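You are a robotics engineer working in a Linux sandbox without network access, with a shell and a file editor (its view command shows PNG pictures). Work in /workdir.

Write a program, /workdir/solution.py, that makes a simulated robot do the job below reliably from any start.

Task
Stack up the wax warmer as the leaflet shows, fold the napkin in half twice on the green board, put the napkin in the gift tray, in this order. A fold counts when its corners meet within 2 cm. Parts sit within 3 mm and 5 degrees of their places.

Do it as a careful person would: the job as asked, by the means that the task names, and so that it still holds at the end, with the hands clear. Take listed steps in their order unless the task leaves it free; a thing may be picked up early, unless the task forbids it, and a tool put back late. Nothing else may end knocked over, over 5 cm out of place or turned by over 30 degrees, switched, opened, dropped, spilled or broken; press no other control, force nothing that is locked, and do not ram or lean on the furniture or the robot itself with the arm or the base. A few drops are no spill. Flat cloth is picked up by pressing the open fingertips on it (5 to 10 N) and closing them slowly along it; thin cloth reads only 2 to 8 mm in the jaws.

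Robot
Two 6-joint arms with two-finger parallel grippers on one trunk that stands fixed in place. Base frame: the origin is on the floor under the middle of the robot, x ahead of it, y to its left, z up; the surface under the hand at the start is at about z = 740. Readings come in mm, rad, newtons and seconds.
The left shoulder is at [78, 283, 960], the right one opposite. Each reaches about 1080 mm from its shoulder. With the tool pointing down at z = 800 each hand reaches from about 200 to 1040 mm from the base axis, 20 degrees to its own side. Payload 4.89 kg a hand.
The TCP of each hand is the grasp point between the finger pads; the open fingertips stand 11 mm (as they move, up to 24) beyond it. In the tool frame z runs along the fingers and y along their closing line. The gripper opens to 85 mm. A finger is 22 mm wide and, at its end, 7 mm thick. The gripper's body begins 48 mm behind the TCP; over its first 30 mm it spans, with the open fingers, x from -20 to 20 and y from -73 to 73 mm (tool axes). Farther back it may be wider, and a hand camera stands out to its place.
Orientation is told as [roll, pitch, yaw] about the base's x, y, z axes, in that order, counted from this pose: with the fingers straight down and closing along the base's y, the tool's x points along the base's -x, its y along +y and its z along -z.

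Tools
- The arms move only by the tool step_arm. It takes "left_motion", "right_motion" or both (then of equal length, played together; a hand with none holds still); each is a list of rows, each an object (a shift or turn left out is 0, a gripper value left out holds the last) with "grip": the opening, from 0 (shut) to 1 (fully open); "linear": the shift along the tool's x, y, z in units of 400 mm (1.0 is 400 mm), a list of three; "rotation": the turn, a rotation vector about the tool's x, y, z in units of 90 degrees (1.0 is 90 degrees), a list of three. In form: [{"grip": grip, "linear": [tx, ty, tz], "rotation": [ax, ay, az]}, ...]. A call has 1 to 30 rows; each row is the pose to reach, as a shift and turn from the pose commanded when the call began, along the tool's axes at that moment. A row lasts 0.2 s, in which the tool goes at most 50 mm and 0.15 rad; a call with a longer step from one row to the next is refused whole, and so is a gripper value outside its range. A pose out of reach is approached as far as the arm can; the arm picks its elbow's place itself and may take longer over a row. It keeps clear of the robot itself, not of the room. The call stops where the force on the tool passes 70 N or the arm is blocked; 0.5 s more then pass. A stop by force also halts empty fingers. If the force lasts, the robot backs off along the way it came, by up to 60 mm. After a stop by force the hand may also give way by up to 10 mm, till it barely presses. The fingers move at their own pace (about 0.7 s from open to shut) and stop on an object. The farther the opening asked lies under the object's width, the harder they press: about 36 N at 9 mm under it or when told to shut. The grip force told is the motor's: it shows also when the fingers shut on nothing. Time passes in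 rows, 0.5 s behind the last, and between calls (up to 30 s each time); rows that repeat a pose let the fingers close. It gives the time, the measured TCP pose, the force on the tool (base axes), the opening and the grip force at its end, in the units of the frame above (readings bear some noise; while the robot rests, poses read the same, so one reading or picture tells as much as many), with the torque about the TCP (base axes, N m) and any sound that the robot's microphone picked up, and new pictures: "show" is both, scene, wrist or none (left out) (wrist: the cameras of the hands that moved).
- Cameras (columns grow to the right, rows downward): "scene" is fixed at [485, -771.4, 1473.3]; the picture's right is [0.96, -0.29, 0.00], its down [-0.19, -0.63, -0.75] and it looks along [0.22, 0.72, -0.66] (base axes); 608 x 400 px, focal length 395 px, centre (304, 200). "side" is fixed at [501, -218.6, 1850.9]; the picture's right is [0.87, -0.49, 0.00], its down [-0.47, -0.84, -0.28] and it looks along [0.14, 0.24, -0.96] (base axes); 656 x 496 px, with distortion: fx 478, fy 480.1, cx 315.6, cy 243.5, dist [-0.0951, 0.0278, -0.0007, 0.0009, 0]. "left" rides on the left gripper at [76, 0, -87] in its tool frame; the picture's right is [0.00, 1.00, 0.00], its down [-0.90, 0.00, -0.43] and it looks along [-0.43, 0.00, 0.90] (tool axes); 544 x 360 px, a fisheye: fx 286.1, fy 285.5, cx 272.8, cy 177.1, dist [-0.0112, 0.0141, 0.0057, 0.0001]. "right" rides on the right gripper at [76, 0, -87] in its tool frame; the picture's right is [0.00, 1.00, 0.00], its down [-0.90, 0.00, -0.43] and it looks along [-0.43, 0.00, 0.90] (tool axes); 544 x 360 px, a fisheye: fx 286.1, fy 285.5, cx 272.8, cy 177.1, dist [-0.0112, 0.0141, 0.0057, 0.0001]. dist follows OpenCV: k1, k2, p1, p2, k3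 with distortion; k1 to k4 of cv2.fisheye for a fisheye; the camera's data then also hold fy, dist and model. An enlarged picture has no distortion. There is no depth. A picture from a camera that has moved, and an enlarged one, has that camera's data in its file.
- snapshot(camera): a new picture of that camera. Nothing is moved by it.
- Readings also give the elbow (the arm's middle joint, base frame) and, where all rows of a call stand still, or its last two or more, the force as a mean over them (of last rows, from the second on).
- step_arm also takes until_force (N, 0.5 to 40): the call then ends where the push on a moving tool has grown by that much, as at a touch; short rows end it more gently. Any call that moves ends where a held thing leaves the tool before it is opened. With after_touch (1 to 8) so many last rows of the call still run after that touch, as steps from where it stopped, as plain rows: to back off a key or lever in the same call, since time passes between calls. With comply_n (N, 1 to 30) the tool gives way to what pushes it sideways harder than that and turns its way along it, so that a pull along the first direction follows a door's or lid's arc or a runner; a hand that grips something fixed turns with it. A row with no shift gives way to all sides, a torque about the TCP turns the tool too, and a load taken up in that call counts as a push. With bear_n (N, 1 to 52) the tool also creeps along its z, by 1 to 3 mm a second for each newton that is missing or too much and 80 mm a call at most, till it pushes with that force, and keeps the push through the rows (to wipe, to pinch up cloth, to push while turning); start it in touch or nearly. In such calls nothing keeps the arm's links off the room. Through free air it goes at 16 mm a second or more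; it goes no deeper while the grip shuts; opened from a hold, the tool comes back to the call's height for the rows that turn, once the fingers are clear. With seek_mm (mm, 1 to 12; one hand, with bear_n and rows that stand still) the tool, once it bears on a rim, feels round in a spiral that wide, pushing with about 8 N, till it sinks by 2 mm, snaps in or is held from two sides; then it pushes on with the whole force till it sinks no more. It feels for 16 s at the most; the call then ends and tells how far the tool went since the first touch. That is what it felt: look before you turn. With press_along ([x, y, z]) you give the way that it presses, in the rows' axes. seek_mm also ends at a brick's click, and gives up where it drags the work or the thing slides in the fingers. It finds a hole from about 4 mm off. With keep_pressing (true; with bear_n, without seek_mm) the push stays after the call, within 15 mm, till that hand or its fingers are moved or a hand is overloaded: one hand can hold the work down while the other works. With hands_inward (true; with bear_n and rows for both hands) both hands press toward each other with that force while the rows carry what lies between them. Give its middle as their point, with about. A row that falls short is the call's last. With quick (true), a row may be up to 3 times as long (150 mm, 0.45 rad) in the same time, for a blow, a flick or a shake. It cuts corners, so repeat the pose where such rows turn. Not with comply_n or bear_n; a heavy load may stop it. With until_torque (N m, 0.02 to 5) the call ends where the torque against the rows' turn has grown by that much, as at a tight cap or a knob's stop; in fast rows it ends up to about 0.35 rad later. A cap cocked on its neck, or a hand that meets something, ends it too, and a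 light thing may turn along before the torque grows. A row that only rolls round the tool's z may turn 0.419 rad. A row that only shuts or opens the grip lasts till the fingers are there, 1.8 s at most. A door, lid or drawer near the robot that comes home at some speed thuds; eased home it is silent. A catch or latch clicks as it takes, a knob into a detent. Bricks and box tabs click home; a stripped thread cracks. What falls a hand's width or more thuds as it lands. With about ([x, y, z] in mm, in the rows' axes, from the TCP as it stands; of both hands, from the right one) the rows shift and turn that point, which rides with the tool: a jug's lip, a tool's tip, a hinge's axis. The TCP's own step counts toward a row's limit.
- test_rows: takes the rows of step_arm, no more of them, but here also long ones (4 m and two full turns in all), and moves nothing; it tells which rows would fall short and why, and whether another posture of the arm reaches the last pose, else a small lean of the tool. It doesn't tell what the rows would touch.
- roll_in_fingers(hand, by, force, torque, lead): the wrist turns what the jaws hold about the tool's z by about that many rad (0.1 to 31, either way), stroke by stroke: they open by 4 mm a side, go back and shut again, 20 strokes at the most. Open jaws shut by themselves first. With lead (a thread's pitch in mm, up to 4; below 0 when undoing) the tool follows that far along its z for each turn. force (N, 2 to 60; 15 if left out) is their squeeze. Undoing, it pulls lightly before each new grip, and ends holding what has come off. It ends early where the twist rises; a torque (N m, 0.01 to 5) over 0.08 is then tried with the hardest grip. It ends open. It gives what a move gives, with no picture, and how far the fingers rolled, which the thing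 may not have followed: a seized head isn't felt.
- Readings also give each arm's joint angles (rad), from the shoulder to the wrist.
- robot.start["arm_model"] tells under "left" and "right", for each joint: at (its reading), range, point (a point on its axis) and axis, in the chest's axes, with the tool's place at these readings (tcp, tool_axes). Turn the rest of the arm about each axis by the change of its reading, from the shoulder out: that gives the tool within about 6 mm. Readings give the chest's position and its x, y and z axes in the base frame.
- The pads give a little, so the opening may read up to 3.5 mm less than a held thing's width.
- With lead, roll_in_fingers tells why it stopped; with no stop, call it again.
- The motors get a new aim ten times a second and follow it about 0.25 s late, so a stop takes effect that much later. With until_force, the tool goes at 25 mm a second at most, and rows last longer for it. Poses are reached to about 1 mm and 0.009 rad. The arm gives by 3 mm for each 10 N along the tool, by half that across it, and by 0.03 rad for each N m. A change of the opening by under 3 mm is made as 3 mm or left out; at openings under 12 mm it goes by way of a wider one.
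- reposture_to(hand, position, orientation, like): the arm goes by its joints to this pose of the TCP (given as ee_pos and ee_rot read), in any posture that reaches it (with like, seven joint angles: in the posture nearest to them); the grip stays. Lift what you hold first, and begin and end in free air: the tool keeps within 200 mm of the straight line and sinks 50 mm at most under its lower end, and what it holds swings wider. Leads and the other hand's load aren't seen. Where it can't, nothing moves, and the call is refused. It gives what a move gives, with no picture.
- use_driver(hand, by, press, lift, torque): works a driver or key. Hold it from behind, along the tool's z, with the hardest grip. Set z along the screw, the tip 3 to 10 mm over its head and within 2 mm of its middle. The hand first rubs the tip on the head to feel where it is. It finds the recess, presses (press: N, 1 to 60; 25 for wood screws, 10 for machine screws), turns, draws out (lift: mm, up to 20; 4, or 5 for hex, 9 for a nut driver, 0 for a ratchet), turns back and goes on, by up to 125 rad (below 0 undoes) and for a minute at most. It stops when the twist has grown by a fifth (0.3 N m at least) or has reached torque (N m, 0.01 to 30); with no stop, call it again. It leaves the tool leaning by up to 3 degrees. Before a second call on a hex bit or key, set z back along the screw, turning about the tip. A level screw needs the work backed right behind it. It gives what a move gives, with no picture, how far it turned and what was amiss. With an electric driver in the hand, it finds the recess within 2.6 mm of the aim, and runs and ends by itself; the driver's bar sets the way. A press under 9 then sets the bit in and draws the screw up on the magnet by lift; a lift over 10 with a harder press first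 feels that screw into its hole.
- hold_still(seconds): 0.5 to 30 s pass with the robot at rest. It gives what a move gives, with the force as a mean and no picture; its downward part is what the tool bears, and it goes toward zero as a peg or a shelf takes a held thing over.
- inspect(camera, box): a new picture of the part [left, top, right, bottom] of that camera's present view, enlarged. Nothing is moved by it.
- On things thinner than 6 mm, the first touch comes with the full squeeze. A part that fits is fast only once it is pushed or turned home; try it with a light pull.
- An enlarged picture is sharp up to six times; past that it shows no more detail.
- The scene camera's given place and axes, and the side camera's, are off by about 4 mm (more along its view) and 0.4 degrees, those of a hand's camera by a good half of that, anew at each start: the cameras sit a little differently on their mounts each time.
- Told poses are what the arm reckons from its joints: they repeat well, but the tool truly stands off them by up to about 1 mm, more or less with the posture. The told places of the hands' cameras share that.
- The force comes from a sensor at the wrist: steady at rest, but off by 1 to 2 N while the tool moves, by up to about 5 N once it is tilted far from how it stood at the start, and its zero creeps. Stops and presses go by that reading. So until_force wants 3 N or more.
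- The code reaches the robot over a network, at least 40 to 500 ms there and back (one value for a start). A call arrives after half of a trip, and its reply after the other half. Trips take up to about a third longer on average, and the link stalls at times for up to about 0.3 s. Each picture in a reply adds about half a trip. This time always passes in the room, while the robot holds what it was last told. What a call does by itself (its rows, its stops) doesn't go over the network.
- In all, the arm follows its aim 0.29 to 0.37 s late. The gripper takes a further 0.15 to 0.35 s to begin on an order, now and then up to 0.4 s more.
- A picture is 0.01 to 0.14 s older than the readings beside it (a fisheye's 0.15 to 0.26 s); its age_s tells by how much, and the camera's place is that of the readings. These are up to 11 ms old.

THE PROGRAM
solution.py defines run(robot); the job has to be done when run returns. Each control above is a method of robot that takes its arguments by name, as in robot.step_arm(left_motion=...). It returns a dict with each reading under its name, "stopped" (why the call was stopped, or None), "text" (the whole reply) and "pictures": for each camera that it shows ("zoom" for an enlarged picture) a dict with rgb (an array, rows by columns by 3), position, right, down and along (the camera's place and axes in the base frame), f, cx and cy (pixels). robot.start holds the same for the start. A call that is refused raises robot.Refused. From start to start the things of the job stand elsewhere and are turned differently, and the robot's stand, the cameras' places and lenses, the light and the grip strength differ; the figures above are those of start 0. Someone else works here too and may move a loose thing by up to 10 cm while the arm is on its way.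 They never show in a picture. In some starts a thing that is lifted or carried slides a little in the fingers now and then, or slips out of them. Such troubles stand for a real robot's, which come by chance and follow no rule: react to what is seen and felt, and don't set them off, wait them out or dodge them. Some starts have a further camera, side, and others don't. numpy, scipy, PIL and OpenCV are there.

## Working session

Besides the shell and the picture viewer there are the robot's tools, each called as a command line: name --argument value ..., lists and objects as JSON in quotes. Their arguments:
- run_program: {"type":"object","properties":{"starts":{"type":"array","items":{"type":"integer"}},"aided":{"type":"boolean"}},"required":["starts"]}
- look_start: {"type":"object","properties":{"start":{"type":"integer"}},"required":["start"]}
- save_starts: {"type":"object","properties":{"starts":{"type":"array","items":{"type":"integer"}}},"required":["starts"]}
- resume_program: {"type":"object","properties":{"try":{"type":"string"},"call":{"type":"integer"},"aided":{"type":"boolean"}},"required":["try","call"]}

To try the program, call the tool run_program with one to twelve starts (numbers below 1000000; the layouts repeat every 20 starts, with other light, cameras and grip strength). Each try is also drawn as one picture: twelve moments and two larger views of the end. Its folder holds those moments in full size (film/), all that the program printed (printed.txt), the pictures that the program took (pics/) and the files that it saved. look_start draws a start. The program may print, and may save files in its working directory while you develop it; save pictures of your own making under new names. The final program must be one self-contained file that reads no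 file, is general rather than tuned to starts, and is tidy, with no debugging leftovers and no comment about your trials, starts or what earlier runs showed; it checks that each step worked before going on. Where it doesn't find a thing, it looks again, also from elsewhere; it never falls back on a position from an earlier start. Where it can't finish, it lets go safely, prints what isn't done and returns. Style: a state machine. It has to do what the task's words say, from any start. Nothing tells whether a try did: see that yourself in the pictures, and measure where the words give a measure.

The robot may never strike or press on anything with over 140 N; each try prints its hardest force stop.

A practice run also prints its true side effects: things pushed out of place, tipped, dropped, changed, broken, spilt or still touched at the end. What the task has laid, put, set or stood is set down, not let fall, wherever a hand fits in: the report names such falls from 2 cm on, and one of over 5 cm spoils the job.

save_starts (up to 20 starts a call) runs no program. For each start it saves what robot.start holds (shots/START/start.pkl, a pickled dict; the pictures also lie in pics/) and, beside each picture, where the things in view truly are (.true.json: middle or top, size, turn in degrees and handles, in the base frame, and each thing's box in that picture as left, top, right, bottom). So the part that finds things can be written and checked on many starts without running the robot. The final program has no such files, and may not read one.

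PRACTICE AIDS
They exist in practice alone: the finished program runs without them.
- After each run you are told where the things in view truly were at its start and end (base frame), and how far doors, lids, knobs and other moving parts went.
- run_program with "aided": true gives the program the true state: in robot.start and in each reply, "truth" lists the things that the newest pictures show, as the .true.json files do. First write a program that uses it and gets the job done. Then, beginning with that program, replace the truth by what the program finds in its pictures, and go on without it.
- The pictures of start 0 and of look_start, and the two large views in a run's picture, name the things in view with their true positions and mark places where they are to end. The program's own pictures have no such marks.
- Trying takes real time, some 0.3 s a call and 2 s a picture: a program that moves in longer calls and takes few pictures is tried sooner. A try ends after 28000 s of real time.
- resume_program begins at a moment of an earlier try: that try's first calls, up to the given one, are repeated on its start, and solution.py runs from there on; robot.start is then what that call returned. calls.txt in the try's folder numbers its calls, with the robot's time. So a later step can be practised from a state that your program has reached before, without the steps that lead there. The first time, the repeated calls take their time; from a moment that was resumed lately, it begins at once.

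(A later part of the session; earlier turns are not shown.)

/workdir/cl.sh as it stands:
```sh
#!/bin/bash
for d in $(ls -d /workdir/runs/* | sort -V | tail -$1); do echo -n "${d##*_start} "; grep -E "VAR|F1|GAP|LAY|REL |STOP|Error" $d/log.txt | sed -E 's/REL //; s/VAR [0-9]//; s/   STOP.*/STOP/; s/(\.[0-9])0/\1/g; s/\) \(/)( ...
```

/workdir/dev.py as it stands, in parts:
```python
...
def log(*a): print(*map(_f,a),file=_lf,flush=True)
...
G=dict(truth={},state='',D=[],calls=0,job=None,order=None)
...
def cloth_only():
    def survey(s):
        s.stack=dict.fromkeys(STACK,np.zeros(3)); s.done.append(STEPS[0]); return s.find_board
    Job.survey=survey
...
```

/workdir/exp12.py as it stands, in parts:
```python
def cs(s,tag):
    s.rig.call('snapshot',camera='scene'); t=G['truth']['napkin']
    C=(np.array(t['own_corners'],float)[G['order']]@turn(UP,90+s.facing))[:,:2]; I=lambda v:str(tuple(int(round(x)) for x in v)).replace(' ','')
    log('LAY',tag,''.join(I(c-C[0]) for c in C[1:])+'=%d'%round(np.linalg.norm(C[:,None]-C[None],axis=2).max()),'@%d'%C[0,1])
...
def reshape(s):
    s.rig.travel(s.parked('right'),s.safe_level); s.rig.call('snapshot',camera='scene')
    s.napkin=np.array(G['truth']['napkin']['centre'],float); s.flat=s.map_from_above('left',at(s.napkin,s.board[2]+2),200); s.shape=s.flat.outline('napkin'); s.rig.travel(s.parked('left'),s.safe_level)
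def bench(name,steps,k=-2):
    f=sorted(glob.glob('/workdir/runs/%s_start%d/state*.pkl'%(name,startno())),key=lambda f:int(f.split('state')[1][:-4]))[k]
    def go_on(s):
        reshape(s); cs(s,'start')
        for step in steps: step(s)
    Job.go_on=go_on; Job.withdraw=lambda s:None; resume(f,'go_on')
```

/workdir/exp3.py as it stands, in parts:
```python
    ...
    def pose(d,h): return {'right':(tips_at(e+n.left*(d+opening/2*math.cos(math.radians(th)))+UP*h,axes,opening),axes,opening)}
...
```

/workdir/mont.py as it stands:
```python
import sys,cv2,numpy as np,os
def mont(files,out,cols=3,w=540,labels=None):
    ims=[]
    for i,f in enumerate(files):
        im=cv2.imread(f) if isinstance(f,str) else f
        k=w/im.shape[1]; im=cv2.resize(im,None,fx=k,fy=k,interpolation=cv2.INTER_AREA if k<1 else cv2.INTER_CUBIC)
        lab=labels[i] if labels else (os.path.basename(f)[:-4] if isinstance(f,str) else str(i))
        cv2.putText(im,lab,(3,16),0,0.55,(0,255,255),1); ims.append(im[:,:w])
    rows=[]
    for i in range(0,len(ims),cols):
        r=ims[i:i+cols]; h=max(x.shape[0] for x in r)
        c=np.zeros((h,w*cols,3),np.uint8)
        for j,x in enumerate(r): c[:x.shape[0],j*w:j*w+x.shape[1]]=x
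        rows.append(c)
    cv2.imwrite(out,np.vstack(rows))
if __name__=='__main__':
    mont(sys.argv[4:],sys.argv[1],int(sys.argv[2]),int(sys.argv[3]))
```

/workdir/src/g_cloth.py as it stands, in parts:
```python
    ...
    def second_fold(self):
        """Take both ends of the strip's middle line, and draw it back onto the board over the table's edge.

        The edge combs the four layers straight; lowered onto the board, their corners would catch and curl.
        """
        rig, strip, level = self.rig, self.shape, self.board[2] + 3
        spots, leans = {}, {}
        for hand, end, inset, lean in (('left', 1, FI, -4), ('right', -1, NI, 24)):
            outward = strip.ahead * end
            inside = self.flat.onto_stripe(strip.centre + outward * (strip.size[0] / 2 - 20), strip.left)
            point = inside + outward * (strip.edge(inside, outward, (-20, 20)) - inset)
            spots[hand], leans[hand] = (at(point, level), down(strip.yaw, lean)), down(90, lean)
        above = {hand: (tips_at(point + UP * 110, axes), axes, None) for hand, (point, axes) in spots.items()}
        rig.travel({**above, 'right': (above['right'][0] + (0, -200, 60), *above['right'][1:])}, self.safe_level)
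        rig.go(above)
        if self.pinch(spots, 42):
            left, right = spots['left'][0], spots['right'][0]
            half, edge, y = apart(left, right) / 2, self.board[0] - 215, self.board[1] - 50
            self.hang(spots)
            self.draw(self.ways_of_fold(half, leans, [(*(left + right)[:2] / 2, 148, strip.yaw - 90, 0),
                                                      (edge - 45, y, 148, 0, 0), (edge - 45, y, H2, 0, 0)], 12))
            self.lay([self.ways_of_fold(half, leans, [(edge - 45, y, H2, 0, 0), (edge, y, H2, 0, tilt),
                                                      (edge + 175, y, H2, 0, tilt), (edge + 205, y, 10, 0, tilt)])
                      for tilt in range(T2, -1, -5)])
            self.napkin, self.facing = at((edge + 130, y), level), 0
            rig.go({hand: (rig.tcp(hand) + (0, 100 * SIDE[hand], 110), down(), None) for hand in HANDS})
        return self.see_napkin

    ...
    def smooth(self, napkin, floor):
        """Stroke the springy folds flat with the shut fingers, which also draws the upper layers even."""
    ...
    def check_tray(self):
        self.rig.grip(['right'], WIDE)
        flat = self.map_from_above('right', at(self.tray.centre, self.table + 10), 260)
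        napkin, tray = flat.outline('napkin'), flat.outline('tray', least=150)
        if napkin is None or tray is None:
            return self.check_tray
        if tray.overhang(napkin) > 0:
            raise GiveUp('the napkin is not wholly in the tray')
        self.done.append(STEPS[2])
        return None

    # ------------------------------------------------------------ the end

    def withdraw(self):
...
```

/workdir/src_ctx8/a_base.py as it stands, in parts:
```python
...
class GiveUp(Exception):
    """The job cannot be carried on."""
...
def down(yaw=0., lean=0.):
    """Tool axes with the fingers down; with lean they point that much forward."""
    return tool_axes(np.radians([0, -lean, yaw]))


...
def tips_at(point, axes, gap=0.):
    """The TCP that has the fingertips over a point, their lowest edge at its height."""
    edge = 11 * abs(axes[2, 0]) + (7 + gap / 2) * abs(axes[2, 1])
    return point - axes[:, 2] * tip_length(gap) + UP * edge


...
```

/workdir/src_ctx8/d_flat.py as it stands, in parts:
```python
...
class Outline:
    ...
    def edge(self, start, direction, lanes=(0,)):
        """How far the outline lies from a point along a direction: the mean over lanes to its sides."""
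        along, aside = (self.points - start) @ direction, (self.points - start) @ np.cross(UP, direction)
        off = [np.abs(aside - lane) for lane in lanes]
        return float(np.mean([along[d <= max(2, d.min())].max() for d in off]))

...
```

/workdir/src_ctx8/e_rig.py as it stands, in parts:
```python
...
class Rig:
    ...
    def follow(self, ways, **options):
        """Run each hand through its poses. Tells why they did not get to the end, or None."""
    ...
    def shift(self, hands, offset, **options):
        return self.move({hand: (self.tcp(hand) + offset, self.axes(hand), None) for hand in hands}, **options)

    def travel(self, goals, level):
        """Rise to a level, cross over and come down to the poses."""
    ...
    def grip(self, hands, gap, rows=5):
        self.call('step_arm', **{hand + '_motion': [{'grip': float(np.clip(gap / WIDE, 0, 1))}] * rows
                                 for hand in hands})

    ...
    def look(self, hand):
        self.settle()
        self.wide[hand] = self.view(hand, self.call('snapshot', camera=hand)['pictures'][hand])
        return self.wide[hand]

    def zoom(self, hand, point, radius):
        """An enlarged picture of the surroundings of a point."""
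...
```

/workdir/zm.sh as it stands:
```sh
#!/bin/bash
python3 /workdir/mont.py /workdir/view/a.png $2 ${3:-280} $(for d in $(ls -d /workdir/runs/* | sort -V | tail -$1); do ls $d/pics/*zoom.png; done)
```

run_program --starts '[1122,1123,1124,1129,1130,1138]' --aided true

```text
start 1122: the program ran to its end; ended at 412 s after 220 calls; force stops 0; side effects: none; picture: runs/085_start1122/film.png
truly, at the start (base frame, mm): warmer foot middle [743.0, 181.0, 750.0], turned 16.0 degrees; tealight cup middle [598.0, 156.0, 749.0], turned 165.0 degrees; tealight middle [848.0, 404.0, 756.0], turned -18.0 degrees; warmer sleeve middle [710.0, 287.0, 775.0], turned -91.0 degrees; copper collar middle [896.0, 222.0, 749.0], turned 101.0 degrees; melting dish middle [928.0, 312.0, 750.0], turned 38.0 degrees; wax tart middle [628.0, 260.0, 748.0], turned 148.0 degrees; pierced dome middle [624.0, 411.0, 760.0], turned 13.0 degrees; napkin middle [749.0, -82.0, 744.0], its own corners [[588.0, 46.0, 745.0], [619.0, -233.0, 745.0], [902.0, -206.0, 745.0], [870.0, 74.0, 745.0]], 100% lying open; green board top [760.0, -70.0, 744.0], turned -90.0 degrees; gift tray top [684.0, -377.0, 745.0], turned -92.0 degrees; gift tray middle [684.0, -377.0, 751.0], turned -92.0 degrees
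truly, at the end (base frame, mm): warmer foot middle [743.0, 181.0, 750.0], turned 16.0 degrees; tealight cup middle [598.0, 156.0, 749.0], turned 165.0 degrees; tealight middle [848.0, 404.0, 756.0], turned -18.0 degrees; warmer sleeve middle [710.0, 287.0, 775.0], turned -91.0 degrees; copper collar middle [896.0, 222.0, 749.0], turned 101.0 degrees; melting dish middle [928.0, 312.0, 750.0], turned 38.0 degrees; wax tart middle [628.0, 260.0, 748.0], turned 148.0 degrees; pierced dome middle [624.0, 411.0, 760.0], turned 13.0 degrees; napkin middle [702.0, -62.0, 747.0], its own corners [[637.0, 16.0, 747.0], [643.0, 10.0, 745.0], [654.0, 16.0, 745.0], [646.0, 15.0, 747.0]], 28% lying open; green board top [760.0, -70.0, 744.0], turned -90.0 degrees; gift tray top [684.0, -377.0, 745.0], turned -92.0 degrees; gift tray middle [684.0, -377.0, 751.0], turned -92.0 degrees
Stopped: no success in the step "see napkin".
Done: stack the wax warmer
Done: fold the napkin twice
NOT DONE: put the napkin in the gift tray

start 1123: the program ran to its end; ended at 364 s after 182 calls; force stops 0; side effects: none; picture: runs/085_start1123/film.png
truly, at the start (base frame, mm): warmer foot middle [571.0, 376.0, 750.0], turned 90.0 degrees; tealight cup middle [702.0, 510.0, 749.0], turned -157.0 degrees; tealight middle [561.0, 591.0, 756.0], turned 104.0 degrees; warmer sleeve middle [860.0, 506.0, 775.0], turned -115.0 degrees; copper collar middle [678.0, 359.0, 749.0], turned -174.0 degrees; melting dish middle [797.0, 358.0, 750.0], turned -168.0 degrees; wax tart middle [631.0, 508.0, 748.0], turned -3.0 degrees; pierced dome middle [765.0, 609.0, 760.0], turned 167.0 degrees; napkin middle [693.0, 104.0, 744.0], its own corners [[541.0, 243.0, 745.0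], [553.0, -38.0, 745.0], [837.0, -30.0, 745.0], [824.0, 251.0, 745.0]], 100% lying open; green board top [710.0, 80.0, 744.0], turned -90.0 degrees; gift tray top [722.0, -231.0, 745.0], turned -90.0 degrees; gift tray middle [722.0, -231.0, 751.0], turned -90.0 degrees; wax tablet middle [705.0, 820.0, 789.0], turned -82.0 degrees; folded class t-shirt middle [752.0, 827.0, 771.0], turned -89.0 degrees; folded class t-shirt middle [744.0, 819.0, 750.0], turned -91.0 degrees
truly, at the end (base frame, mm): warmer foot middle [571.0, 376.0, 750.0], turned 90.0 degrees; tealight cup middle [702.0, 510.0, 749.0], turned -157.0 degrees; tealight middle [561.0, 591.0, 756.0], turned 104.0 degrees; warmer sleeve middle [860.0, 506.0, 775.0], turned -115.0 degrees; copper collar middle [678.0, 359.0, 749.0], turned -174.0 degrees; melting dish middle [797.0, 358.0, 750.0], turned -168.0 degrees; wax tart middle [631.0, 508.0, 748.0], turned -3.0 degrees; pierced dome middle [765.0, 609.0, 760.0], turned 167.0 degrees; napkin middle [721.0, -225.0, 748.0], its own corners [[648.0, -155.0, 746.0], [653.0, -162.0, 746.0], [672.0, -149.0, 746.0], [663.0, -149.0, 747.0]], 28% lying open; green board top [710.0, 80.0, 744.0], turned -90.0 degrees; gift tray top [722.0, -231.0, 745.0], turned -90.0 degrees; gift tray middle [722.0, -231.0, 751.0], turned -90.0 degrees
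Done: stack the wax warmer
Done: fold the napkin twice
Done: put the napkin in the gift tray

start 1124: the program ran to its end; ended at 360 s after 183 calls; force stops 0; side effects: none; picture: runs/085_start1124/film.png
truly, at the start (base frame, mm): warmer foot middle [710.0, 198.0, 750.0], turned -101.0 degrees; tealight cup middle [586.0, 279.0, 749.0], turned 157.0 degrees; tealight middle [853.0, 237.0, 756.0], turned 144.0 degrees; warmer sleeve middle [808.0, 434.0, 775.0], turned -10.0 degrees; copper collar middle [771.0, 308.0, 749.0], turned -12.0 degrees; melting dish middle [863.0, 341.0, 750.0], turned 36.0 degrees; wax tart middle [526.0, 217.0, 748.0], turned 88.0 degrees; pierced dome middle [598.0, 404.0, 760.0], turned 116.0 degrees; napkin middle [735.0, -79.0, 744.0], its own corners [[593.0, 70.0, 745.0], [585.0, -211.0, 745.0], [869.0, -223.0, 745.0], [876.0, 58.0, 745.0]], 100% lying open; green board top [710.0, -70.0, 744.0], turned -90.0 degrees; gift tray top [743.0, -371.0, 745.0], turned -91.0 degrees; warmer leaflet middle [1050.0, 100.0, 873.0], turned -85.0 degrees; gift tray middle [743.0, -371.0, 751.0], turned -91.0 degrees; wax tablet middle [705.0, 670.0, 789.0], turned -82.0 degrees; folded class t-shirt middle [752.0, 677.0, 771.0], turned -89.0 degrees; folded class t-shirt middle [744.0, 669.0, 750.0], turned -91.0 degrees
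truly, at the end (base frame, mm): warmer foot middle [710.0, 198.0, 750.0], turned -101.0 degrees; tealight cup middle [586.0, 279.0, 749.0], turned 157.0 degrees; tealight middle [853.0, 237.0, 756.0], turned 144.0 degrees; warmer sleeve middle [808.0, 434.0, 775.0], turned -10.0 degrees; copper collar middle [771.0, 308.0, 749.0], turned -12.0 degrees; melting dish middle [863.0, 341.0, 750.0], turned 36.0 degrees; wax tart middle [526.0, 217.0, 748.0], turned 88.0 degrees; pierced dome middle [598.0, 404.0, 760.0], turned 116.0 degrees; napkin middle [745.0, -365.0, 749.0], its own corners [[673.0, -293.0, 746.0], [675.0, -306.0, 746.0], [697.0, -288.0, 746.0], [689.0, -287.0, 746.0]], 27% lying open; green board top [710.0, -70.0, 744.0], turned -90.0 degrees; gift tray top [743.0, -371.0, 745.0], turned -91.0 degrees; gift tray middle [743.0, -371.0, 751.0], turned -91.0 degrees; wax tablet middle [705.0, 670.0, 789.0], turned -82.0 degrees; folded class t-shirt middle [752.0, 677.0, 771.0], turned -89.0 degrees; folded class t-shirt middle [744.0, 669.0, 750.0], turned -91.0 degrees
Done: stack the wax warmer
Done: fold the napkin twice
Done: put the napkin in the gift tray

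start 1129: the program ran to its end; ended at 369 s after 186 calls; force stops 0; side effects: none; picture: runs/085_start1129/film.png
truly, at the start (base frame, mm): warmer foot middle [758.0, 332.0, 750.0], turned -146.0 degrees; tealight cup middle [597.0, 308.0, 749.0], turned -103.0 degrees; tealight middle [688.0, 456.0, 756.0], turned -16.0 degrees; warmer sleeve middle [624.0, 563.0, 775.0], turned -122.0 degrees; copper collar middle [879.0, 326.0, 749.0], turned 35.0 degrees; melting dish middle [921.0, 452.0, 750.0], turned -92.0 degrees; wax tart middle [628.0, 374.0, 748.0], turned 143.0 degrees; pierced dome middle [803.0, 498.0, 760.0], turned 72.0 degrees; napkin middle [762.0, 63.0, 744.0], its own corners [[623.0, 215.0, 745.0], [610.0, -66.0, 745.0], [893.0, -84.0, 745.0], [906.0, 197.0, 745.0]], 100% lying open; green board top [760.0, 80.0, 744.0], turned -90.0 degrees; gift tray top [696.0, -245.0, 745.0], turned -94.0 degrees; gift tray middle [696.0, -245.0, 751.0], turned -94.0 degrees
truly, at the end (base frame, mm): warmer foot middle [758.0, 331.0, 750.0], turned -146.0 degrees; tealight cup middle [597.0, 308.0, 749.0], turned -103.0 degrees; tealight middle [688.0, 456.0, 756.0], turned -16.0 degrees; warmer sleeve middle [624.0, 563.0, 775.0], turned -122.0 degrees; copper collar middle [879.0, 326.0, 749.0], turned 35.0 degrees; melting dish middle [921.0, 452.0, 750.0], turned -92.0 degrees; wax tart middle [628.0, 374.0, 748.0], turned 143.0 degrees; pierced dome middle [803.0, 498.0, 760.0], turned 72.0 degrees; napkin middle [695.0, -235.0, 748.0], its own corners [[624.0, -164.0, 747.0], [616.0, -182.0, 746.0], [642.0, -160.0, 746.0], [637.0, -159.0, 747.0]], 28% lying open; green board top [760.0, 80.0, 744.0], turned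 -90.0 degrees; gift tray top [696.0, -245.0, 745.0], turned -94.0 degrees; gift tray middle [696.0, -245.0, 751.0], turned -94.0 degrees
Done: stack the wax warmer
Done: fold the napkin twice
Done: put the napkin in the gift tray

start 1130: the program ran to its end; ended at 338 s after 197 calls; force stops 0; side effects: none; picture: runs/085_start1130/film.png
truly, at the start (base frame, mm): warmer foot middle [633.0, 242.0, 750.0], turned 112.0 degrees; tealight cup middle [524.0, 439.0, 749.0], turned -129.0 degrees; tealight middle [470.0, 275.0, 756.0], turned 38.0 degrees; warmer sleeve middle [775.0, 291.0, 775.0], turned -74.0 degrees; copper collar middle [683.0, 357.0, 749.0], turned -85.0 degrees; melting dish middle [802.0, 190.0, 750.0], turned 80.0 degrees; wax tart middle [647.0, 528.0, 748.0], turned 32.0 degrees; pierced dome middle [782.0, 395.0, 760.0], turned -149.0 degrees; napkin middle [598.0, -9.0, 744.0], its own corners [[453.0, 138.0, 745.0], [451.0, -144.0, 745.0], [735.0, -151.0, 745.0], [736.0, 131.0, 745.0]], 100% lying open; green board top [610.0, -20.0, 744.0], turned -90.0 degrees; gift tray top [586.0, -322.0, 745.0], turned -87.0 degrees; gift tray middle [586.0, -322.0, 751.0], turned -87.0 degrees
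truly, at the end (base frame, mm): warmer foot middle [633.0, 242.0, 750.0], turned 112.0 degrees; tealight cup middle [524.0, 439.0, 749.0], turned -129.0 degrees; tealight middle [470.0, 275.0, 756.0], turned 38.0 degrees; warmer sleeve middle [775.0, 291.0, 775.0], turned -74.0 degrees; copper collar middle [683.0, 357.0, 749.0], turned -85.0 degrees; melting dish middle [802.0, 190.0, 750.0], turned 80.0 degrees; wax tart middle [647.0, 528.0, 748.0], turned 32.0 degrees; pierced dome middle [782.0, 395.0, 760.0], turned -149.0 degrees; napkin middle [586.0, -315.0, 749.0], its own corners [[511.0, -252.0, 747.0], [510.0, -258.0, 746.0], [529.0, -240.0, 746.0], [521.0, -250.0, 747.0]], 27% lying open; green board top [610.0, -20.0, 744.0], turned -90.0 degrees; gift tray top [586.0, -322.0, 745.0], turned -87.0 degrees; gift tray middle [586.0, -322.0, 751.0], turned -87.0 degrees; wax tablet middle [605.0, 720.0, 789.0], turned -82.0 degrees; folded class t-shirt middle [652.0, 727.0, 771.0], turned -89.0 degrees; folded class t-shirt middle [644.0, 719.0, 750.0], turned -91.0 degrees
Done: stack the wax warmer
Done: fold the napkin twice
Done: put the napkin in the gift tray

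start 1138: the program ran to its end; ended at 347 s after 184 calls; force stops 0; side effects: none; picture: runs/085_start1138/film.png
truly, at the start (base frame, mm): warmer foot middle [787.0, 152.0, 750.0], turned -175.0 degrees; tealight cup middle [673.0, 221.0, 749.0], turned -147.0 degrees; tealight middle [641.0, 112.0, 756.0], turned -147.0 degrees; warmer sleeve middle [771.0, 295.0, 775.0], turned -40.0 degrees; copper collar middle [903.0, 151.0, 749.0], turned 38.0 degrees; melting dish middle [876.0, 260.0, 750.0], turned -8.0 degrees; wax tart middle [644.0, 378.0, 748.0], turned 50.0 degrees; pierced dome middle [782.0, 400.0, 760.0], turned -101.0 degrees; napkin middle [784.0, -141.0, 744.0], its own corners [[636.0, 3.0, 745.0], [640.0, -279.0, 745.0], [923.0, -280.0, 745.0], [920.0, 1.0, 745.0]], 100% lying open; green board top [760.0, -120.0, 744.0], turned -90.0 degrees; gift tray top [781.0, -430.0, 745.0], turned -95.0 degrees; gift tray middle [781.0, -430.0, 751.0], turned -95.0 degrees; wax tablet middle [755.0, 620.0, 789.0], turned -82.0 degrees; folded class t-shirt middle [802.0, 627.0, 771.0], turned -89.0 degrees
truly, at the end (base frame, mm): warmer foot middle [787.0, 152.0, 750.0], turned -175.0 degrees; tealight cup middle [673.0, 221.0, 749.0], turned -147.0 degrees; tealight middle [641.0, 112.0, 756.0], turned -147.0 degrees; warmer sleeve middle [771.0, 295.0, 775.0], turned -40.0 degrees; copper collar middle [903.0, 151.0, 749.0], turned 38.0 degrees; melting dish middle [876.0, 260.0, 750.0], turned -8.0 degrees; wax tart middle [644.0, 378.0, 748.0], turned 50.0 degrees; pierced dome middle [782.0, 400.0, 760.0], turned -101.0 degrees; napkin middle [779.0, -423.0, 748.0], its own corners [[700.0, -362.0, 746.0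], [719.0, -355.0, 746.0], [731.0, -344.0, 746.0], [724.0, -343.0, 747.0]], 29% lying open; green board top [760.0, -120.0, 744.0], turned -90.0 degrees; gift tray top [781.0, -430.0, 745.0], turned -95.0 degrees; wax tablet middle [755.0, 620.0, 789.0], turned -82.0 degrees; gift tray middle [781.0, -430.0, 751.0], turned -95.0 degrees; folded class t-shirt middle [802.0, 627.0, 771.0], turned -89.0 degrees; folded class t-shirt middle [794.0, 619.0, 750.0], turned -91.0 degrees
Done: stack the wax warmer
Done: fold the napkin twice
Done: put the napkin in the gift tray
```

```bash
cd /workdir; ./cl.sh 6 400 | sed -E 's/ @-?[0-9]+//g'
```

```text
1122 g1.9 1.9|F1 (-9,2)(1,2)|g5.3 4.7|(-13,-1)(13,-1)(1,-10)=26|(-12,-1)(13,-1)(2,-9)=25|(-11,-1)(9,1)(-2,-5)=20|g0.0|x (-11,-1)(9,1)(-2,-5)=20|(-11,-1)(9,1)(-2,-5)=20|(-8,1)(9,1)(-2,-4)=17|g0.0|x (-9,1)(8,1)(-3,-5)=17|
1123 g2.0 2.0|F1 (-5,3)(1,2)|g2.4 4.4|(-14,-4)(12,0)(-4,-16)=26|(-14,-4)(12,1)(-4,-16)=26|(-11,-2)(9,1)(-11,-16)=26|g1.5|x (-11,-1)(10,1)(-10,-16)=26|che (-15,-6)(9,0)(-10,-13)=25|
1124 g2.1 2.1|F1 (-6,2)(0,3)|g3.9 4.7|(-15,-5)(8,0)(-8,-21)=26|(-14,-4)(8,0)(-8,-20)=26|(-10,0)(7,0)(-13,-20)=28|g1.6|x (-9,1)(8,-1)(-13,-21)=29|che (-16,-6)(8,-1)(-14,-19)=28|
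1129 g1.9 1.9|F1 (-7,3)(1,2)|g2.4 6.4|(-17,-7)(8,-2)(-20,-36)=44|(-17,-7)(7,-2)(-20,-36)=43|(-10,-3)(5,-2)(-23,-33)=42|g1.6|x (-11,-2)(5,-1)(-24,-33)=43|che (-13,-5)(5,-1)(-21,-23)=34|
1130 g2.1 2.1|F1 (-6,3)(-1,2)|g2.4 4.8|(-12,-4)(12,-1)(-4,-17)=24|(-12,-3)(11,0)(-4,-17)=23|(-9,-2)(9,1)(-11,-16)=26|g1.5|x (-8,-3)(9,3)(-11,-13)=26|che (-10,-2)(8,10)(-11,-8)=26|
1138 g2.1 2.1|F1 (-6,2)(0,3)|g4.4 4.7|(-14,-3)(10,0)(-3,-17)=24|(-12,-2)(10,0)(-2,-16)=22|(-11,-4)(8,0)(-5,-13)=19|g9.9|x (-11,-3)(7,1)(-5,-13)=18|che (-24,-19)(7,-1)(-5,-12)=36|
```

```bash
cd /workdir; for d in runs/04[2346]_* runs/055_*; do echo -n "${d#runs/} " | sed 's/_start/ /'; grep -E "GAP|REL |LAY" $d/log.txt | tail -n +2 | grep -v "REL x" | sed -E 's/REL //; s/(\.[0-9])0/\1/g; s/\) \(/)(/g; s/ max /=/; s/GAP /g/; s/see //; s/che /T/' | tr '\n' '|' | cut -c1-200; echo; done | grep '='
```

```text
042 1000 g2.4 2.7|(-11,-2)(8,-4)(-2,-15)=19|(-9,-1)(4,-1)(-6,-10)=13|g10.5|T(-9,0)(4,0)(-4,-2)=13|T(-9,0)(4,0)(-4,-2)=13|
042 1001 g2.5 6.5|(-12,-4)(10,-3)(-6,-23)=26|(-9,-2)(5,-1)(-16,-19)=28|g2.1|T(-9,-1)(4,-1)(-20,-16)=28|T(-9,-1)(4,-1)(-20,-16)=28|
042 1003 g2.3 2.3|(-11,-2)(7,-5)(-2,-15)=18|(-8,-1)(3,-1)(-7,-10)=13|g10.4|T(-11,-2)(0,-2)(-7,-2)=11|T(-11,-2)(0,-2)(-7,-2)=11|
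042 1005 g5.2 6.8|(-11,-1)(9,-2)(4,-9)=20|(-9,0)(4,1)(-2,-5)=13|g11.2|T(-9,0)(4,1)(0,1)=13|T(-9,0)(4,1)(0,1)=13|
042 1006 g2.3 4.3|(-10,-1)(9,-3)(-2,-14)=19|(-9,-1)(4,-1)(-7,-10)=14|g9.9|T(-9,1)(5,3)(-2,0)=14|T(-9,1)(5,3)(-2,0)=14|
042 1008 g3.5 11.7|(-9,0)(-8,-19)(-13,-27)=30|(-7,-2)(-13,-15)(-18,-22)=28|g2.3|T(-7,0)(-10,-12)(-13,-14)=19|T(-7,0)(-10,-12)(-13,-14)=19|
042 1010 g5.2 5.5|(-9,-1)(10,-3)(0,-14)=19|(-9,-1)(6,-1)(-4,-10)=15|g2.4|T(-8,-1)(5,0)(-3,-5)=13|T(-8,-1)(5,0)(-3,-5)=13|
042 1012 g2.0 5.0|(-12,0)(-1,-12)(-10,-18)=21|(-7,2)(-2,-7)(-11,-13)=17|g3.6|T(-8,-1)(-1,-5)(-9,-8)=12|T(-8,-1)(-1,-5)(-9,-8)=12|
043 1021 gop50|g4.8 11.5|(-9,2)(16,-6)(4,-30)=35|
043 1026 gop50|g10.4 12.1|(-7,0)(3,-17)(-1,-31)=32|
043 1032 gop50|g2.4 6.4|(-7,2)(23,-6)(14,-13)=31|
043 1048 gop24|gfail|gop24|g2.0 2.3|(-5,1)(10,-5)(6,-13)=18|
046 1061 gop(42, 42)|goff (0.5,3.0,0.3)(0.4,0.2,0.3)|g4.3 4.3|(-11,-2)(9,-3)(1,-13)=20|
046 1065 gop(42, 42)|goff (-0.1,0.5,0.3)(-0.2,1.8,0.2)|g4.3 4.9|(-11,-1)(9,-2)(-1,-12)=20|
046 1068 gop(42, 42)|goff (0.6,2.0,0.3)(-0.5,0.5,0.2)|g4.0 4.8|(-7,1)(0,-5)(-11,-16)=19|
046 1072 gop(42, 42)|goff (1.0,0.0,0.3)(1.1,-1.0,0.2)|g1.6 2.9|(-9,1)(13,-2)(5,-11)=22|
046 1081 gop(42, 37)|goff (-0.5,-0.8,0.3)(-3.2,2.0,0.2)|g3.6 5.2|(-10,-2)(8,-4)(0,-14)=18|
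046 1086 gop(42, 37)|goff (0.2,0.0,0.3)(-1.3,1.0,0.2)|g4.9 4.9|(-8,-1)(5,-25)(3,-26)=27|
046 1088 gop(42, 37)|goff (-0.2,1.5,0.3)(-1.3,1.0,0.3)|g6.1 5.2|(-10,1)(7,0)(-4,-12)=17|
046 1092 gop(42, 37)|goff (0.8,0.5,0.3)(-0.2,0.2,0.3)|g4.8 5.6|(-9,-1)(20,-1)(10,-12)=29|
055 1103 goff (0.7,2.0,0.3)(0.5,0.8,0.3)|g4.5 2.7|LAY g30 (-12,-4)(7,-1)(-8,-19)=23 3.9 2.7|LAY g30 (-12,-4)(7,0)(-6,-16)=21 3.9 2.7|LAY g50 (-12,-4)(5,0)(-4,-11)=17 3.9 2.7|LAY free (-12,-4)(5,0)(-4,-11)=17|
055 1106 goff (2.1,-1.2,0.3)(1.3,-1.5,0.3)|g4.5 3.5|LAY g30 (-15,-4)(5,-3)(7,-34)=37 2.6 3.5|LAY g30 (-15,-3)(4,-2)(4,-37)=39 2.6 3.5|LAY g50 (-15,-4)(2,-3)(7,-31)=35 2.6 3.5|LAY free (-15,-4)(2,-2)(7,-31)=35|
055 1108 goff (-1.6,-1.2,0.3)(-0.7,1.2,0.2)|g4.3 4.3|LAY g30 (-12,1)(-3,-1)(-17,-16)=23 1.9 4.0|LAY g30 (-13,2)(-8,0)(-21,-14)=25 1.9 4.0|LAY g50 (-14,0)(-13,3)(-22,-8)=23 1.6 3.6|LAY free (-14,0)(-13,3)(-23,-
055 1112 goff (1.7,-1.8,0.3)(1.7,-1.0,0.3)|g2.0 4.8|LAY g30 (-4,0)(16,-3)(7,-15)=20 2.0 2.3|LAY g30 (-4,1)(13,-3)(3,-15)=17 2.0 2.3|LAY g50 (-7,-2)(9,-1)(-2,-14)=17 2.0 2.3|LAY free (-7,-2)(10,-1)(-1,-15)=18|
055 1117 goff (1.0,1.2,0.3)(-1.6,1.0,0.3)|g2.0 4.9|LAY g30 (-5,1)(15,-2)(2,-15)=20 2.0 4.0|LAY g30 (-4,1)(16,-2)(3,-13)=20 2.0 4.0|LAY g50 (-5,0)(12,-1)(1,-10)=17 2.0 4.0|LAY free (-6,-1)(13,-2)(1,-11)=19|
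055 1121 goff (0.6,1.5,0.3)(0.2,-0.2,0.3)|g2.8 4.7|LAY g30 (-10,-1)(8,-1)(0,-7)=18 2.5 4.0|LAY g30 (-10,-1)(8,-2)(0,-8)=18 2.5 4.0|LAY g50 (-11,-2)(7,0)(0,-2)=18 2.5 4.0|LAY free (-11,-1)(7,0)(0,-2)=18|
```

```bash
cd /workdir; cat >> exp13.py <<'E'
def nose_view(s):
    rig,n=s.rig,s.shape; p=at(n.centre-n.left*73,s.board[2]+8)
    rig.travel({'right':(at(p+(0,-95,0),s.table+85),down(90,35),WIDE)},s.safe_level); rig.look('right'); rig.zoom('right',p,95)
def side_push(s,y=125,run=14,h=1,back=8,yaw=90):
    rig,n=s.rig,s.shape; axes=down(n.yaw+yaw); fold=n.centre-n.left*n.edge(n.centre,-n.left,(-40,-30,30)); c=fold+n.left*y
    e=at(c-n.ahead*(n.edge(c,-n.ahead,(-8,0,8))+7),s.board[2]); pose=lambda p:(tips_at(p,axes),axes,0)
    a,b=e-n.ahead*back,e+n.ahead*run
    rig.travel({'right':pose(a+UP*100)},s.safe_level); rig.go({'right':pose(a+UP*(h+12))},dwell=1,step=25)
    rig.follow({'right':[pose(p+UP*h) for p in (a+UP*6,a,a,*np.linspace(a,b,10),b,b,b-n.ahead*4,b-n.ahead*8)]})
    rig.shift(['right'],UP*40,step=10); cs(s,('push%s'%((y,run,h),)).replace(' ','')); log('LAY',np.array(G['truth']['napkin']['centre']))
E
cat > solution.py <<'E'
import glob,sys
exec(''.join(open(f).read() for f in sorted(glob.glob('/workdir/src/*.py'))))
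exec(open('/workdir/dev.py').read()); exec(open('/workdir/exp12.py').read()); exec(open('/workdir/exp13.py').read())
def go(s):
    nose_view(s); side_push(s,125,12,1); side_push(s,125,22,1); s.rig.grip(['right'],WIDE); reshape(s); nose_view(s)
bench('074',[go],3)
E
for n in 1122 1123 1129; do ls runs/074_start$n/state*.pkl | xargs -n1 basename | sort -V | tr '\n' ' '; echo; done
```

```text
state54.pkl state76.pkl state106.pkl state122.pkl state151.pkl 
state54.pkl state76.pkl state105.pkl state122.pkl state151.pkl 
state54.pkl state76.pkl state104.pkl state121.pkl state150.pkl 
```

resume_program --try "074_start1123" --call 122 --aided true

```text
start 1123: the program ran to its end; ended at 320 s after 48 calls; force stops 0; side effects: none; picture: runs/086_start1123/film.png
truly, at the start (base frame, mm): warmer foot middle [571.0, 376.0, 750.0], turned 90.0 degrees; tealight cup middle [702.0, 510.0, 749.0], turned -157.0 degrees; tealight middle [561.0, 591.0, 756.0], turned 104.0 degrees; warmer sleeve middle [860.0, 506.0, 775.0], turned -115.0 degrees; copper collar middle [678.0, 359.0, 749.0], turned -174.0 degrees; melting dish middle [797.0, 358.0, 750.0], turned -168.0 degrees; wax tart middle [631.0, 508.0, 748.0], turned -3.0 degrees; pierced dome middle [765.0, 609.0, 760.0], turned 167.0 degrees; napkin middle [693.0, 104.0, 744.0], its own corners [[541.0, 243.0, 745.0], [553.0, -38.0, 745.0], [837.0, -30.0, 745.0], [824.0, 251.0, 745.0]], 100% lying open; green board top [710.0, 80.0, 744.0], turned -90.0 degrees; gift tray top [722.0, -231.0, 745.0], turned -90.0 degrees; gift tray middle [722.0, -231.0, 751.0], turned -90.0 degrees; wax tablet middle [705.0, 820.0, 789.0], turned -82.0 degrees; folded class t-shirt middle [752.0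, 827.0, 771.0], turned -89.0 degrees; folded class t-shirt middle [744.0, 819.0, 750.0], turned -91.0 degrees
truly, at the end (base frame, mm): warmer foot middle [571.0, 376.0, 750.0], turned 90.0 degrees; tealight cup middle [702.0, 510.0, 749.0], turned -157.0 degrees; tealight middle [561.0, 591.0, 756.0], turned 104.0 degrees; warmer sleeve middle [860.0, 506.0, 775.0], turned -115.0 degrees; copper collar middle [678.0, 359.0, 749.0], turned -174.0 degrees; melting dish middle [797.0, 358.0, 750.0], turned -168.0 degrees; wax tart middle [631.0, 508.0, 748.0], turned -3.0 degrees; pierced dome middle [765.0, 609.0, 760.0], turned 167.0 degrees; napkin middle [717.0, 54.0, 746.0], its own corners [[799.0, 116.0, 745.0], [787.0, 110.0, 747.0], [773.0, 123.0, 749.0], [788.0, 120.0, 745.0]], 28% lying open; green board top [710.0, 80.0, 744.0], turned -90.0 degrees; gift tray top [722.0, -231.0, 745.0], turned -90.0 degrees; gift tray middle [722.0, -231.0, 751.0], turned -90.0 degrees
Done: stack the wax warmer
Done: fold the napkin twice
NOT DONE: put the napkin in the gift tray
```

resume_program --try "074_start1129" --call 121 --aided true

```text
start 1129: the program ran to its end; ended at 323 s after 48 calls; force stops 0; side effects: none; picture: runs/087_start1129/film.png
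truly, at the start (base frame, mm): warmer foot middle [758.0, 332.0, 750.0], turned -146.0 degrees; tealight cup middle [597.0, 308.0, 749.0], turned -103.0 degrees; tealight middle [688.0, 456.0, 756.0], turned -16.0 degrees; warmer sleeve middle [624.0, 563.0, 775.0], turned -122.0 degrees; copper collar middle [879.0, 326.0, 749.0], turned 35.0 degrees; melting dish middle [921.0, 452.0, 750.0], turned -92.0 degrees; wax tart middle [628.0, 374.0, 748.0], turned 143.0 degrees; pierced dome middle [803.0, 498.0, 760.0], turned 72.0 degrees; napkin middle [762.0, 63.0, 744.0], its own corners [[623.0, 215.0, 745.0], [610.0, -66.0, 745.0], [893.0, -84.0, 745.0], [906.0, 197.0, 745.0]], 100% lying open; green board top [760.0, 80.0, 744.0], turned -90.0 degrees; gift tray top [696.0, -245.0, 745.0], turned -94.0 degrees; gift tray middle [696.0, -245.0, 751.0], turned -94.0 degrees
truly, at the end (base frame, mm): warmer foot middle [758.0, 332.0, 750.0], turned -146.0 degrees; tealight cup middle [597.0, 308.0, 749.0], turned -103.0 degrees; tealight middle [688.0, 456.0, 756.0], turned -16.0 degrees; warmer sleeve middle [624.0, 563.0, 775.0], turned -122.0 degrees; copper collar middle [879.0, 326.0, 749.0], turned 35.0 degrees; melting dish middle [921.0, 452.0, 750.0], turned -92.0 degrees; wax tart middle [628.0, 374.0, 748.0], turned 143.0 degrees; pierced dome middle [803.0, 498.0, 760.0], turned 72.0 degrees; napkin middle [699.0, 58.0, 747.0], its own corners [[779.0, 126.0, 745.0], [754.0, 127.0, 749.0], [754.0, 129.0, 748.0], [769.0, 129.0, 745.0]], 28% lying open; green board top [760.0, 80.0, 744.0], turned -90.0 degrees; gift tray top [696.0, -245.0, 745.0], turned -94.0 degrees; gift tray middle [696.0, -245.0, 751.0], turned -94.0 degrees
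Done: stack the wax warmer
Done: fold the napkin twice
NOT DONE: put the napkin in the gift tray
```

```bash
cd /workdir; ./cl.sh 2 1200; ./zm.sh 2 2 450
```

```text
1123 LAY start (11,-4)(-16,3)(-1,-10)=28 @127|LAY push(125,12,1)(11,-4)(-15,2)(-1,-10)=27 @127|LAY (711.0,57.0,746.0)|LAY push(125,22,1)(11,-4)(-15,3)(-1,-10)=27 @120|LAY (717.0,54.0,746.0)|
1129 LAY start (10,-3)(-16,-1)(-16,-2)=26 @130|LAY push(125,12,1)(10,-2)(-15,0)(-14,-2)=25 @129|LAY (699.0,58.0,747.0)|LAY push(125,22,1)(10,-3)(-15,0)(-15,-2)=25 @129|LAY (699.0,58.0,747.0)|
```

View /workdir/view/a.png

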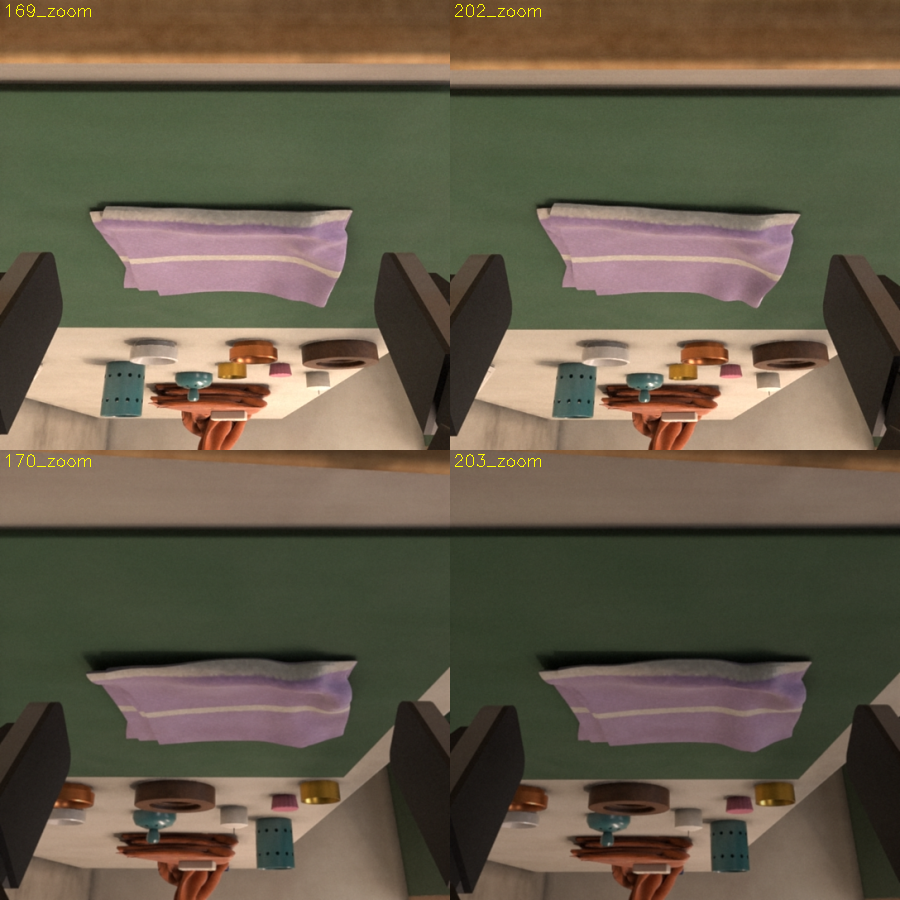

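```bash
cd /workdir; python3 - <<'E'
s=open('src/g_cloth.py').read()
s=s.replace("""(edge + 175, y, H2, 0, tilt), (edge + 205, y, 10, 0, tilt)""","""(edge + D2, y, H2, 0, tilt), (edge + 205, y, 10, 0, tilt)""")
s=s.replace("""            raise GiveUp('the napkin is not wholly in the tray')
""","""            raise GiveUp('the napkin is not wholly in the tray')
        if not self.smoothed:
            self.smooth(napkin, self.table + 5)
            self.smoothed = True
            return self.check_tray
""")
open('src/g_cloth.py','w').write(s)
E
cat > solution.py <<'E'
import glob,sys
exec(''.join(open(f).read() for f in sorted(glob.glob('/workdir/src/*.py'))))
exec(open('/workdir/dev.py').read())
H2=103; D2=90; T2=30; FI=12; NI=19
Job.MOST_VISITS=4; cloth_only()
E
sed -i 's/s\/see \/\/'"'"'/s\/see \/\/; s\/ @-?[0-9]+\/\/; s\/che \/T\/'"'"'/' cl.sh; cat cl.sh
```

```text
#!/bin/bash
for d in $(ls -d /workdir/runs/* | sort -V | tail -$1); do echo -n "${d##*_start} "; grep -E "VAR|F1|GAP|LAY|REL |STOP|Error" $d/log.txt | sed -E 's/REL //; s/VAR [0-9]//; s/   STOP.*/STOP/; s/(\.[0-9])0/\1/g; s/\) \(/)(/g; s/ max /=/; s/GAP /g/; s/see //; s/ @-?[0-9]+//; s/che /T/' | tr '\n' '|' | tr -d "'" | cut -c1-${2:-330}; echo; done | grep .
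```

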